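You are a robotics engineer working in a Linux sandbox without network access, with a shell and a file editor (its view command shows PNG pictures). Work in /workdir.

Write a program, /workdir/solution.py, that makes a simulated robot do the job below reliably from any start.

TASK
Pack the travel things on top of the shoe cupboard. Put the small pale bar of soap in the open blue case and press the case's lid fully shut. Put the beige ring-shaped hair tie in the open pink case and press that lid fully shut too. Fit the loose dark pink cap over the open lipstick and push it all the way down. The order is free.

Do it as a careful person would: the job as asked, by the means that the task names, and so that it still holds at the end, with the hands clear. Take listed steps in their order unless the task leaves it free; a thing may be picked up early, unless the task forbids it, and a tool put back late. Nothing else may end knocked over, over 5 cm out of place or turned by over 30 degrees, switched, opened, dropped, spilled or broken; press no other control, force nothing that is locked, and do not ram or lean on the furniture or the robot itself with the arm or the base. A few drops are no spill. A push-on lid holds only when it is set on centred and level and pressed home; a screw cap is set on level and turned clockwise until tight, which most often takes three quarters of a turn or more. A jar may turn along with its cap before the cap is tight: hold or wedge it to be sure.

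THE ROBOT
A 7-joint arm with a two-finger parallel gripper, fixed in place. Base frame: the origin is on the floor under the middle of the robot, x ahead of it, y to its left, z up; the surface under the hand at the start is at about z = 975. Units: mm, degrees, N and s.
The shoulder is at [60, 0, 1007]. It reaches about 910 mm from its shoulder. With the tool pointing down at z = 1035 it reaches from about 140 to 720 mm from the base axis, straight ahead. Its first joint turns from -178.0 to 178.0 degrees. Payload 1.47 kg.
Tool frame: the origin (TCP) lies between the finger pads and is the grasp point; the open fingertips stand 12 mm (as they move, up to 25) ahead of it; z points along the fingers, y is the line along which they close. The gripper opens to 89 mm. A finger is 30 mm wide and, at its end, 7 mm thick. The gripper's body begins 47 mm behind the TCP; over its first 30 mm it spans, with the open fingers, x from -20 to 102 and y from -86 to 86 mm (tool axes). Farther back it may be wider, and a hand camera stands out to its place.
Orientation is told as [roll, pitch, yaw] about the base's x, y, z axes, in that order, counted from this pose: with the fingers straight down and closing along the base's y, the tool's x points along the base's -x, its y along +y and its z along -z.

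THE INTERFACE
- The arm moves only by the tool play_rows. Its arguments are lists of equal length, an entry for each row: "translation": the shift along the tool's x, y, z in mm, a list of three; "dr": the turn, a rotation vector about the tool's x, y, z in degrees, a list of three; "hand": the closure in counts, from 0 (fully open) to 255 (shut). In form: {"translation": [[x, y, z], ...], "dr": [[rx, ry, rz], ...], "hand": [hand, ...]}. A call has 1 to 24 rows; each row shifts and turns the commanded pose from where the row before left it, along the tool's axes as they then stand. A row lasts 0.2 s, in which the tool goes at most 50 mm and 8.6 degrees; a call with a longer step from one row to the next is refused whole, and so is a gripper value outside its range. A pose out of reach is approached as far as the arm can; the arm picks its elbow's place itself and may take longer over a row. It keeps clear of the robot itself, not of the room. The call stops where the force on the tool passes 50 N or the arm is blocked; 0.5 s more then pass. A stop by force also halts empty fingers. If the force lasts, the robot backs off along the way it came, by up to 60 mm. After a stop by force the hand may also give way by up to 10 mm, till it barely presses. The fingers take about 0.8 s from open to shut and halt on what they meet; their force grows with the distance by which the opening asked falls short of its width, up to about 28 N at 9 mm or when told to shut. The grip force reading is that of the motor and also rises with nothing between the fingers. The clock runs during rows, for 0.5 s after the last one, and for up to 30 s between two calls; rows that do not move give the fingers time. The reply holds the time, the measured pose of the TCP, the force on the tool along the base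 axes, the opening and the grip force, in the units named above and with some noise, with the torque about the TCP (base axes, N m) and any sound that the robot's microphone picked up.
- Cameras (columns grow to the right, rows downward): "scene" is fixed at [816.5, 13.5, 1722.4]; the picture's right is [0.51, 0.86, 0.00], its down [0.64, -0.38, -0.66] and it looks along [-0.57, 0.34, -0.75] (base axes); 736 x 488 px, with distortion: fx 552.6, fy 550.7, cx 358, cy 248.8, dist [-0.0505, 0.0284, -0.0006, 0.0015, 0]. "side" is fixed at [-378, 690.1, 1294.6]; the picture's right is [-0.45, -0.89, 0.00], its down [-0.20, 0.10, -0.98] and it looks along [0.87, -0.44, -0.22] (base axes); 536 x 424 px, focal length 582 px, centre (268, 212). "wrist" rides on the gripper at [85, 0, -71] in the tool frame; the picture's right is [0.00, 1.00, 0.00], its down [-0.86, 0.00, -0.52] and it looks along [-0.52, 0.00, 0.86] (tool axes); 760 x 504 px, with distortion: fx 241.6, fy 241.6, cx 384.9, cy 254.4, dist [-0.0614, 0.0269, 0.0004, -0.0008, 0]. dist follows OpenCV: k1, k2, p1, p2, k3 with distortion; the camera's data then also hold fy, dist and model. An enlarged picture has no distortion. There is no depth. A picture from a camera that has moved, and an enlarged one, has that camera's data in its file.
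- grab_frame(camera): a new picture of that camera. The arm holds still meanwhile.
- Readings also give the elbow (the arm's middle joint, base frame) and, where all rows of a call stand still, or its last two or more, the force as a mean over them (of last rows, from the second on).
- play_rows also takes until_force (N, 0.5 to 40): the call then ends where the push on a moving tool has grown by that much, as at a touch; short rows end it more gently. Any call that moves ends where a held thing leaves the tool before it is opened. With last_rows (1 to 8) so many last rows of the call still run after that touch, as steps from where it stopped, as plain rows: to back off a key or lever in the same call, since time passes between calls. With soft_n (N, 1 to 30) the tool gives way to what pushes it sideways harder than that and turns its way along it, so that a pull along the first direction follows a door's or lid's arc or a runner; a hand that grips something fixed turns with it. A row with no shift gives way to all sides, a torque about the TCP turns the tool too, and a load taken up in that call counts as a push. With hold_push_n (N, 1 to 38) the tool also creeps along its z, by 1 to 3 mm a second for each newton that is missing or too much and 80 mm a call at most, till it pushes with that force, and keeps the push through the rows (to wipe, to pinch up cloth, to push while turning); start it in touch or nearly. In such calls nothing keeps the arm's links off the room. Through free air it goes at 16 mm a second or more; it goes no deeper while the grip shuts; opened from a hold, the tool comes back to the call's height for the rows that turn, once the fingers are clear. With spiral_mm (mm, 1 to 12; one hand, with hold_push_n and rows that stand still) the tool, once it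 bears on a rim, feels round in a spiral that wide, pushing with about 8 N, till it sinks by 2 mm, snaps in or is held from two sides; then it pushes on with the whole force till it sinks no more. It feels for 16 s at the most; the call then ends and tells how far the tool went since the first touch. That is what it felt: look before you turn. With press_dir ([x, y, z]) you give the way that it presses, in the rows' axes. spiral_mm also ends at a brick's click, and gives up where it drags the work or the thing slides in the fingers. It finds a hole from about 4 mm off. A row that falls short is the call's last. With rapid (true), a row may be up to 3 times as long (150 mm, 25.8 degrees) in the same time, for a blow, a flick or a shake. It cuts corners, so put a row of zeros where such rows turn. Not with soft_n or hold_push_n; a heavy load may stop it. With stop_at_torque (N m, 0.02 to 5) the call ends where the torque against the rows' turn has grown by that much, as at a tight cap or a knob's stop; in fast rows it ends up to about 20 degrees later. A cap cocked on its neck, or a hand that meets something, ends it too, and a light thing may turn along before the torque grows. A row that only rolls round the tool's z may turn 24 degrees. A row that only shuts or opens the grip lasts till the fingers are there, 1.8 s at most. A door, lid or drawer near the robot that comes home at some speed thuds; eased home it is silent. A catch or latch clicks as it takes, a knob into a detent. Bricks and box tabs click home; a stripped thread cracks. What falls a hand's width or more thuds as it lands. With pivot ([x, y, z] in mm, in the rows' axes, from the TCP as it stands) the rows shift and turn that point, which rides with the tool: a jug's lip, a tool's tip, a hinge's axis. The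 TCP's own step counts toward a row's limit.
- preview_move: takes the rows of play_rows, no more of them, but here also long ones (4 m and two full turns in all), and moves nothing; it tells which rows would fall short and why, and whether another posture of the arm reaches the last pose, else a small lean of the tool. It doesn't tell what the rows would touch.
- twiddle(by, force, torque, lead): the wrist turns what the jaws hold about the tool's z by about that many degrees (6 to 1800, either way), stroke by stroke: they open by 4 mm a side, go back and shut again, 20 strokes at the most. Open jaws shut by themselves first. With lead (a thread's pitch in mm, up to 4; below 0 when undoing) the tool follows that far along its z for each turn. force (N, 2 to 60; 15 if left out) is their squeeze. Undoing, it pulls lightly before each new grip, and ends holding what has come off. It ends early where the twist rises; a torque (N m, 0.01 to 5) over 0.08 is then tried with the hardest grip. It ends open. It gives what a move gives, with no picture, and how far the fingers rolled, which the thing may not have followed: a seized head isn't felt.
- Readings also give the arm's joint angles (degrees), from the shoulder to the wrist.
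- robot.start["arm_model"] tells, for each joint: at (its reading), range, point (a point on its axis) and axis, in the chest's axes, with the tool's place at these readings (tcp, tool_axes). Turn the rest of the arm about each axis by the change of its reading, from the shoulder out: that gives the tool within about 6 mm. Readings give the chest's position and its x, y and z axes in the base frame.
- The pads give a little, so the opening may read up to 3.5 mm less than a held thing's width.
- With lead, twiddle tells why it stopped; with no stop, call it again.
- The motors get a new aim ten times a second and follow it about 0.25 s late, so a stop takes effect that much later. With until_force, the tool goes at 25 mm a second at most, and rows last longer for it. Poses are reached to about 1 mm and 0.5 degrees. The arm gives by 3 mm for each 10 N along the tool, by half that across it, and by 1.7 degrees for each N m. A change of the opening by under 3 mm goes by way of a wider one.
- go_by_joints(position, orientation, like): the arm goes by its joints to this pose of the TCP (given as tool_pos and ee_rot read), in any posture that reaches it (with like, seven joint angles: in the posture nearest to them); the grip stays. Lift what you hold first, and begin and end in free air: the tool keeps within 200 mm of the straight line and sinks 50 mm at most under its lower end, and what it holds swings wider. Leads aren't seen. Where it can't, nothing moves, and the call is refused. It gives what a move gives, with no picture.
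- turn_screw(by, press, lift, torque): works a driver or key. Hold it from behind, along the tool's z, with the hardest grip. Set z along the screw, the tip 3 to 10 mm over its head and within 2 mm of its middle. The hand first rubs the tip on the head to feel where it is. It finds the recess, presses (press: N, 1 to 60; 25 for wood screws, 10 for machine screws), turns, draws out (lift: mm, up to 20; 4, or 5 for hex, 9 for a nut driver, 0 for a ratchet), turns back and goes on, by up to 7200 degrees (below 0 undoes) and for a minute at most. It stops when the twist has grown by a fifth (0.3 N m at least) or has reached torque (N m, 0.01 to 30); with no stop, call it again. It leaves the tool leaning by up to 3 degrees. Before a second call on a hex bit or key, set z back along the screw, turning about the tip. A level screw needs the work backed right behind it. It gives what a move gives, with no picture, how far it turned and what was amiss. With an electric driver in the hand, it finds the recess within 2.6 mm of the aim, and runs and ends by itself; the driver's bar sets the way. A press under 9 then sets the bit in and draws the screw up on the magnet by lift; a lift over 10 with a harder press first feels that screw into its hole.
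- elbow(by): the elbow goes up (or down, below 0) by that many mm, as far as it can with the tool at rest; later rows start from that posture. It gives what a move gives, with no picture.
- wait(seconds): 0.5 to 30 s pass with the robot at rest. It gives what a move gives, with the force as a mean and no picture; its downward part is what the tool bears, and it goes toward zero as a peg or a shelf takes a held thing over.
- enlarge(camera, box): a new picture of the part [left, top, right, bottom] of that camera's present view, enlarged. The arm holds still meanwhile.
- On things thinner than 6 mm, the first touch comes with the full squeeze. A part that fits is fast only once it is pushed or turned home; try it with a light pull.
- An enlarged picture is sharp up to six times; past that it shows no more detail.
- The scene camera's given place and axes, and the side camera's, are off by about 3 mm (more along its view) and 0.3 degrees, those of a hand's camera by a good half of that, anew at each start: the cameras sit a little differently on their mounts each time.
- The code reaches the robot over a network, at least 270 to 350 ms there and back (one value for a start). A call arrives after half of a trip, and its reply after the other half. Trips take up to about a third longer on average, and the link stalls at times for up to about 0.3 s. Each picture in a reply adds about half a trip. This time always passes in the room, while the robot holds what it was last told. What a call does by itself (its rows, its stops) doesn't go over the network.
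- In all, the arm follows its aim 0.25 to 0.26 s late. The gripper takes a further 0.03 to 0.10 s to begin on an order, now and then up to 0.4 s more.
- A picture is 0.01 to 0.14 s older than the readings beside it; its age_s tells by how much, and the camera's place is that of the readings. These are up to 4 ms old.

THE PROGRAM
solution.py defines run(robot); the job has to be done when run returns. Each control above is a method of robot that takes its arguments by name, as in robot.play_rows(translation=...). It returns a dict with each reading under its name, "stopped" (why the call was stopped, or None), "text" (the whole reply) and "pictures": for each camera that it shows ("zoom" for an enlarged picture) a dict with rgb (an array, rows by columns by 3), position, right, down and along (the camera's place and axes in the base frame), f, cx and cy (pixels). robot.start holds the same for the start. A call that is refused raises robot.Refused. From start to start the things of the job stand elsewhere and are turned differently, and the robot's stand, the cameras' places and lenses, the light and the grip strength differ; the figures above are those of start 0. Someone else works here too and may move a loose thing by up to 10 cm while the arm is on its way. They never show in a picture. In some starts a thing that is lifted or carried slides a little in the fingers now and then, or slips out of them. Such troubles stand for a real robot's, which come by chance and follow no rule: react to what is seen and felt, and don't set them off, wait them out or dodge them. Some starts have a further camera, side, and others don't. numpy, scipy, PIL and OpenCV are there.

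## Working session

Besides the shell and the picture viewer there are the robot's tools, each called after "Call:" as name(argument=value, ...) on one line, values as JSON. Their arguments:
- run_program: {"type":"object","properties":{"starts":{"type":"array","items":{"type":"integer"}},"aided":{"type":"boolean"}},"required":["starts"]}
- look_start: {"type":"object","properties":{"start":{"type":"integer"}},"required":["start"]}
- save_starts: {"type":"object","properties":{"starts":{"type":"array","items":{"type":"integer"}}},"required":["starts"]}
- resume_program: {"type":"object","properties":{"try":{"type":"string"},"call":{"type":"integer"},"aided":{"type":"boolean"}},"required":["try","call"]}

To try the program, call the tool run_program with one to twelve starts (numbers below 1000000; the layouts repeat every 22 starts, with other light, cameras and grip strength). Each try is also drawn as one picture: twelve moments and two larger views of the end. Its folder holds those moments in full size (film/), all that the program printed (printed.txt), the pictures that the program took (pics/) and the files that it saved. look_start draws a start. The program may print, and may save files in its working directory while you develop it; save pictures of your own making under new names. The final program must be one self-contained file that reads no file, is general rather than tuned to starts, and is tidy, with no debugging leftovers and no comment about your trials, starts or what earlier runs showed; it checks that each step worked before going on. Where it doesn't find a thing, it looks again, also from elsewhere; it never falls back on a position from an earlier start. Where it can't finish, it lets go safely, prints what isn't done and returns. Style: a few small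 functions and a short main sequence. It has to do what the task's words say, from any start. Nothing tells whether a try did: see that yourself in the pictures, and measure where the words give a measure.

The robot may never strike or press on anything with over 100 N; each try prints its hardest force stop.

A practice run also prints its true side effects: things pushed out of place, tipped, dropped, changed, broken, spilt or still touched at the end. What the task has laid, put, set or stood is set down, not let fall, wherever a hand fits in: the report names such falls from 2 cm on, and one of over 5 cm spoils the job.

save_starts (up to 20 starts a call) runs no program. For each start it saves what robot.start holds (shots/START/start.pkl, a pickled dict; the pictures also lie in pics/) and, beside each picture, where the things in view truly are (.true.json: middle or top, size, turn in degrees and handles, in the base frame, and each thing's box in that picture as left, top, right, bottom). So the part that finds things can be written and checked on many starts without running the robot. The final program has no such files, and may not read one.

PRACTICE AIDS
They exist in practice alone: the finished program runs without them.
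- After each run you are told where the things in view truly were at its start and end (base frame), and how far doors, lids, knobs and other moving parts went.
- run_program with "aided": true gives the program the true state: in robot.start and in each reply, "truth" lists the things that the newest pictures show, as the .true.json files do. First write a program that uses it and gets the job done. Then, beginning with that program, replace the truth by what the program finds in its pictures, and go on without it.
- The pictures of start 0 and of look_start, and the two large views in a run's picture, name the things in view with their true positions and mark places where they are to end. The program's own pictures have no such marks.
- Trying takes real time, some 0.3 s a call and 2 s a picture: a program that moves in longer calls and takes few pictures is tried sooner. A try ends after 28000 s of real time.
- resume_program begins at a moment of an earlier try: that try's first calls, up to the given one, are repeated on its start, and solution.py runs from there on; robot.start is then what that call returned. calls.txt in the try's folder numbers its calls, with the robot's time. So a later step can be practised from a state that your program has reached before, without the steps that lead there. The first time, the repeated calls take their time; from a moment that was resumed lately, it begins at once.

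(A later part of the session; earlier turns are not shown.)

View /workdir/dev/t1.png

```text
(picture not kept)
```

```bash
cd /workdir; cat > dev/mini.py <<'E'
import numpy as np, cv2, pickle
from scipy.spatial.transform import Rotation
SHOULDER=np.array([60.,0,1007]); TOP=975.
def unit(a): return np.array([np.cos(np.radians(a)),np.sin(np.radians(a)),0])
def axes(pose):
    level=np.column_stack([unit(pose[3]),unit(pose[3]-90),[0,0,-1]])
    return Rotation.from_rotvec([pose[5],-pose[4],0],degrees=True).as_matrix()@level
def azimuth(p): return np.degrees(np.arctan2(p[1]-SHOULDER[1],p[0]-SHOULDER[0]))
def wrap(a): return (a+180)%360-180
def make(p,h,lean=(0,0)): return np.array([*p,azimuth(p)+wrap(h-azimuth(p)),lean[0],lean[1]],float)
def stretch(pose):
    z=axes(pose)[:,2]; f=pose[:3]-247*z-SHOULDER; a=f@z
    return np.hypot(a,np.linalg.norm(f-a*z)-76)
def reachable(pose):
    pose=pose.copy()
    while stretch(pose)>638: pose[4:]+=unit(azimuth(pose))[:2]
    return pose
def counts(g): return int(np.clip(np.interp(g,[0,18.9,36.7,54,68.1,88.7],[255,200,150,100,60,0]),0,255))
def project(cam,P):
    P=np.asarray(P,float); d=P-cam['position']
    z=d@cam['along']; x=d@cam['right']/z; y=d@cam['down']/z
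    if cam.get('dist') is not None:
        k1,k2,p1,p2,k3=cam['dist']; r=x*x+y*y; g=1+r*(k1+r*(k2+r*k3))
        x,y=x*g+2*p1*x*y+p2*(r+2*x*x), y*g+p1*(r+2*y*y)+2*p2*x*y
    return np.stack([cam['f']*x+cam['cx'],cam.get('fy',cam['f'])*y+cam['cy']],-1)
class Arm:
    def __init__(s,robot):
        s.robot=robot; s.r=robot.start; s.hand=0; s.aim=np.array([*s.r['tool_pos'],s.r['ee_rot'][2]+180,0,0]); s.log=[]; s.T=s.r.get('truth')
    @property
    def pos(s): return np.array(s.r['tool_pos'])
    def go(s,goal=None,gap=None,step=35,still=0,quiet=False,**kw):
        goal=s.aim if goal is None else goal
        if gap is not None: s.hand=counts(gap)
        d=goal-s.aim; n=int(np.ceil(max(1,np.linalg.norm(d[:3])/step,np.linalg.norm(d[3:])/8)))
        P=[s.aim+d*i/n for i in range(1,n+1)]+[goal]*still
        for i in range(0,len(P),24):
            Q=[s.aim]+P[i:i+24]; R=[axes(q) for q in Q]
            T=[(R[k].T@(Q[k+1]-Q[k])[:3]).tolist() for k in range(len(Q)-1)]
            D=[Rotation.from_matrix(R[k].T@R[k+1]).as_rotvec(degrees=True).tolist() for k in range(len(Q)-1)]
            s.r=s.robot.play_rows(translation=T,dr=D,hand=[s.hand]*len(T),**kw)
            if s.r['stopped'] or 'hold_push_n' in kw:
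                if 'hold_push_n' in kw: s.aim=np.array([*s.pos,*s.aim[3:]])
                else: s.aim=s.aim+d*((s.pos-s.aim[:3])@d[:3])/max(d[:3]@d[:3],1e-9)
                break
            s.aim=Q[-1]
        extra=[l for l in s.r['text'].split('\n') if l.split(':')[0] not in ('time','tool_pos','ee_rot','ft_force','wrist_torque','finger_gap','finger_force','joint angles','elbow','chest position','chest axes',"joints allow a turn about the tool's z of")]
        if not quiet: print('%5.1f'%s.r['time'],np.round(goal,1),'->',s.r['tool_pos'],'F',s.r['ft_force'],'gap',s.r['finger_gap'],'j',s.r['joint angles'][3],s.r['joint angles'][6],[e[:250] for e in extra])
        return s.r
    def z(s,z,**kw):
        g=s.aim.copy(); g[2]=z; return s.go(g,**kw)
    def shot(s,name,cam='wrist'):
        r=s.robot.grab_frame(camera=cam); return s.keep(name,r['pictures'][cam],r)
    def zoom(s,name,cam,P,half,camname='wrist'):
        c=project(cam,P); h,w=cam['rgb'].shape[:2]; hh=half*h/w
        box=[int(max(0,c[0]-half)),int(max(0,c[1]-hh)),int(min(w,c[0]+half)),int(min(h,c[1]+hh))]
        r=s.robot.enlarge(camera=camname,box=box); return s.keep(name,r['pictures']['zoom'],r)
    def keep(s,name,p,r):
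        s.T=r.get('truth'); pickle.dump((p,{k:v for k,v in s.r.items() if k!='pictures'},s.T),open(name+'.pkl','wb')); return p
    def tell(s,*names):
        for t in s.T:
            if t['name'] in names and 'top' not in t: print('    ',t['name'],t['centre'],t.get('yaw'),t.get('tilt'),t.get('now'))
E
cat dev/mini.py > solution.py; cat >> solution.py <<'E'
def run(robot):
    a=Arm(robot); u=unit(45); v=unit(-45); T={}
    def note():
        for t in a.T:
            if 'top' not in t and 'lid' not in t['name'] and 'shoe' not in t['name']: T[t['name'],round(t['centre'][0]/30) if 'case' in t['name'] else 0]=t
    note()
    for c,p in robot.start['pictures'].items(): a.keep('start_'+c,p,robot.start)
    for i,s in enumerate([-130,40,210]):
        a.go(make(520*u+s*v+[0,0,1215],45,17*u[:2]),still=1); a.shot(f'survey{i}'); note()
    rng=np.random.default_rng(int(abs(robot.start['tool_pos'][0])*10))
    for i,t in enumerate(list(T.values())):
        c=np.array(t['centre']); c[2]=1125
        if c@u>570: h=45+rng.choice([-1,1])*rng.uniform(95,140)
        else: h=45+rng.uniform(-140,140)
        g=reachable(make(c,h)); m=g.copy(); m[:3]-=u*max(0,c@u-540); m[2]=1150
        b=a.aim.copy(); b[:3]-=u*max(0,b[:3]@u-540); b[2]=1150
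        a.go(b,quiet=True); a.go(m,quiet=True); a.go(g,gap=rng.choice([45,65,88]),still=2); a.shot(f'near{i}')
    pickle.dump(list(T.values()),open('truth.pk','wb'))
E
```

```text
(no output)
```

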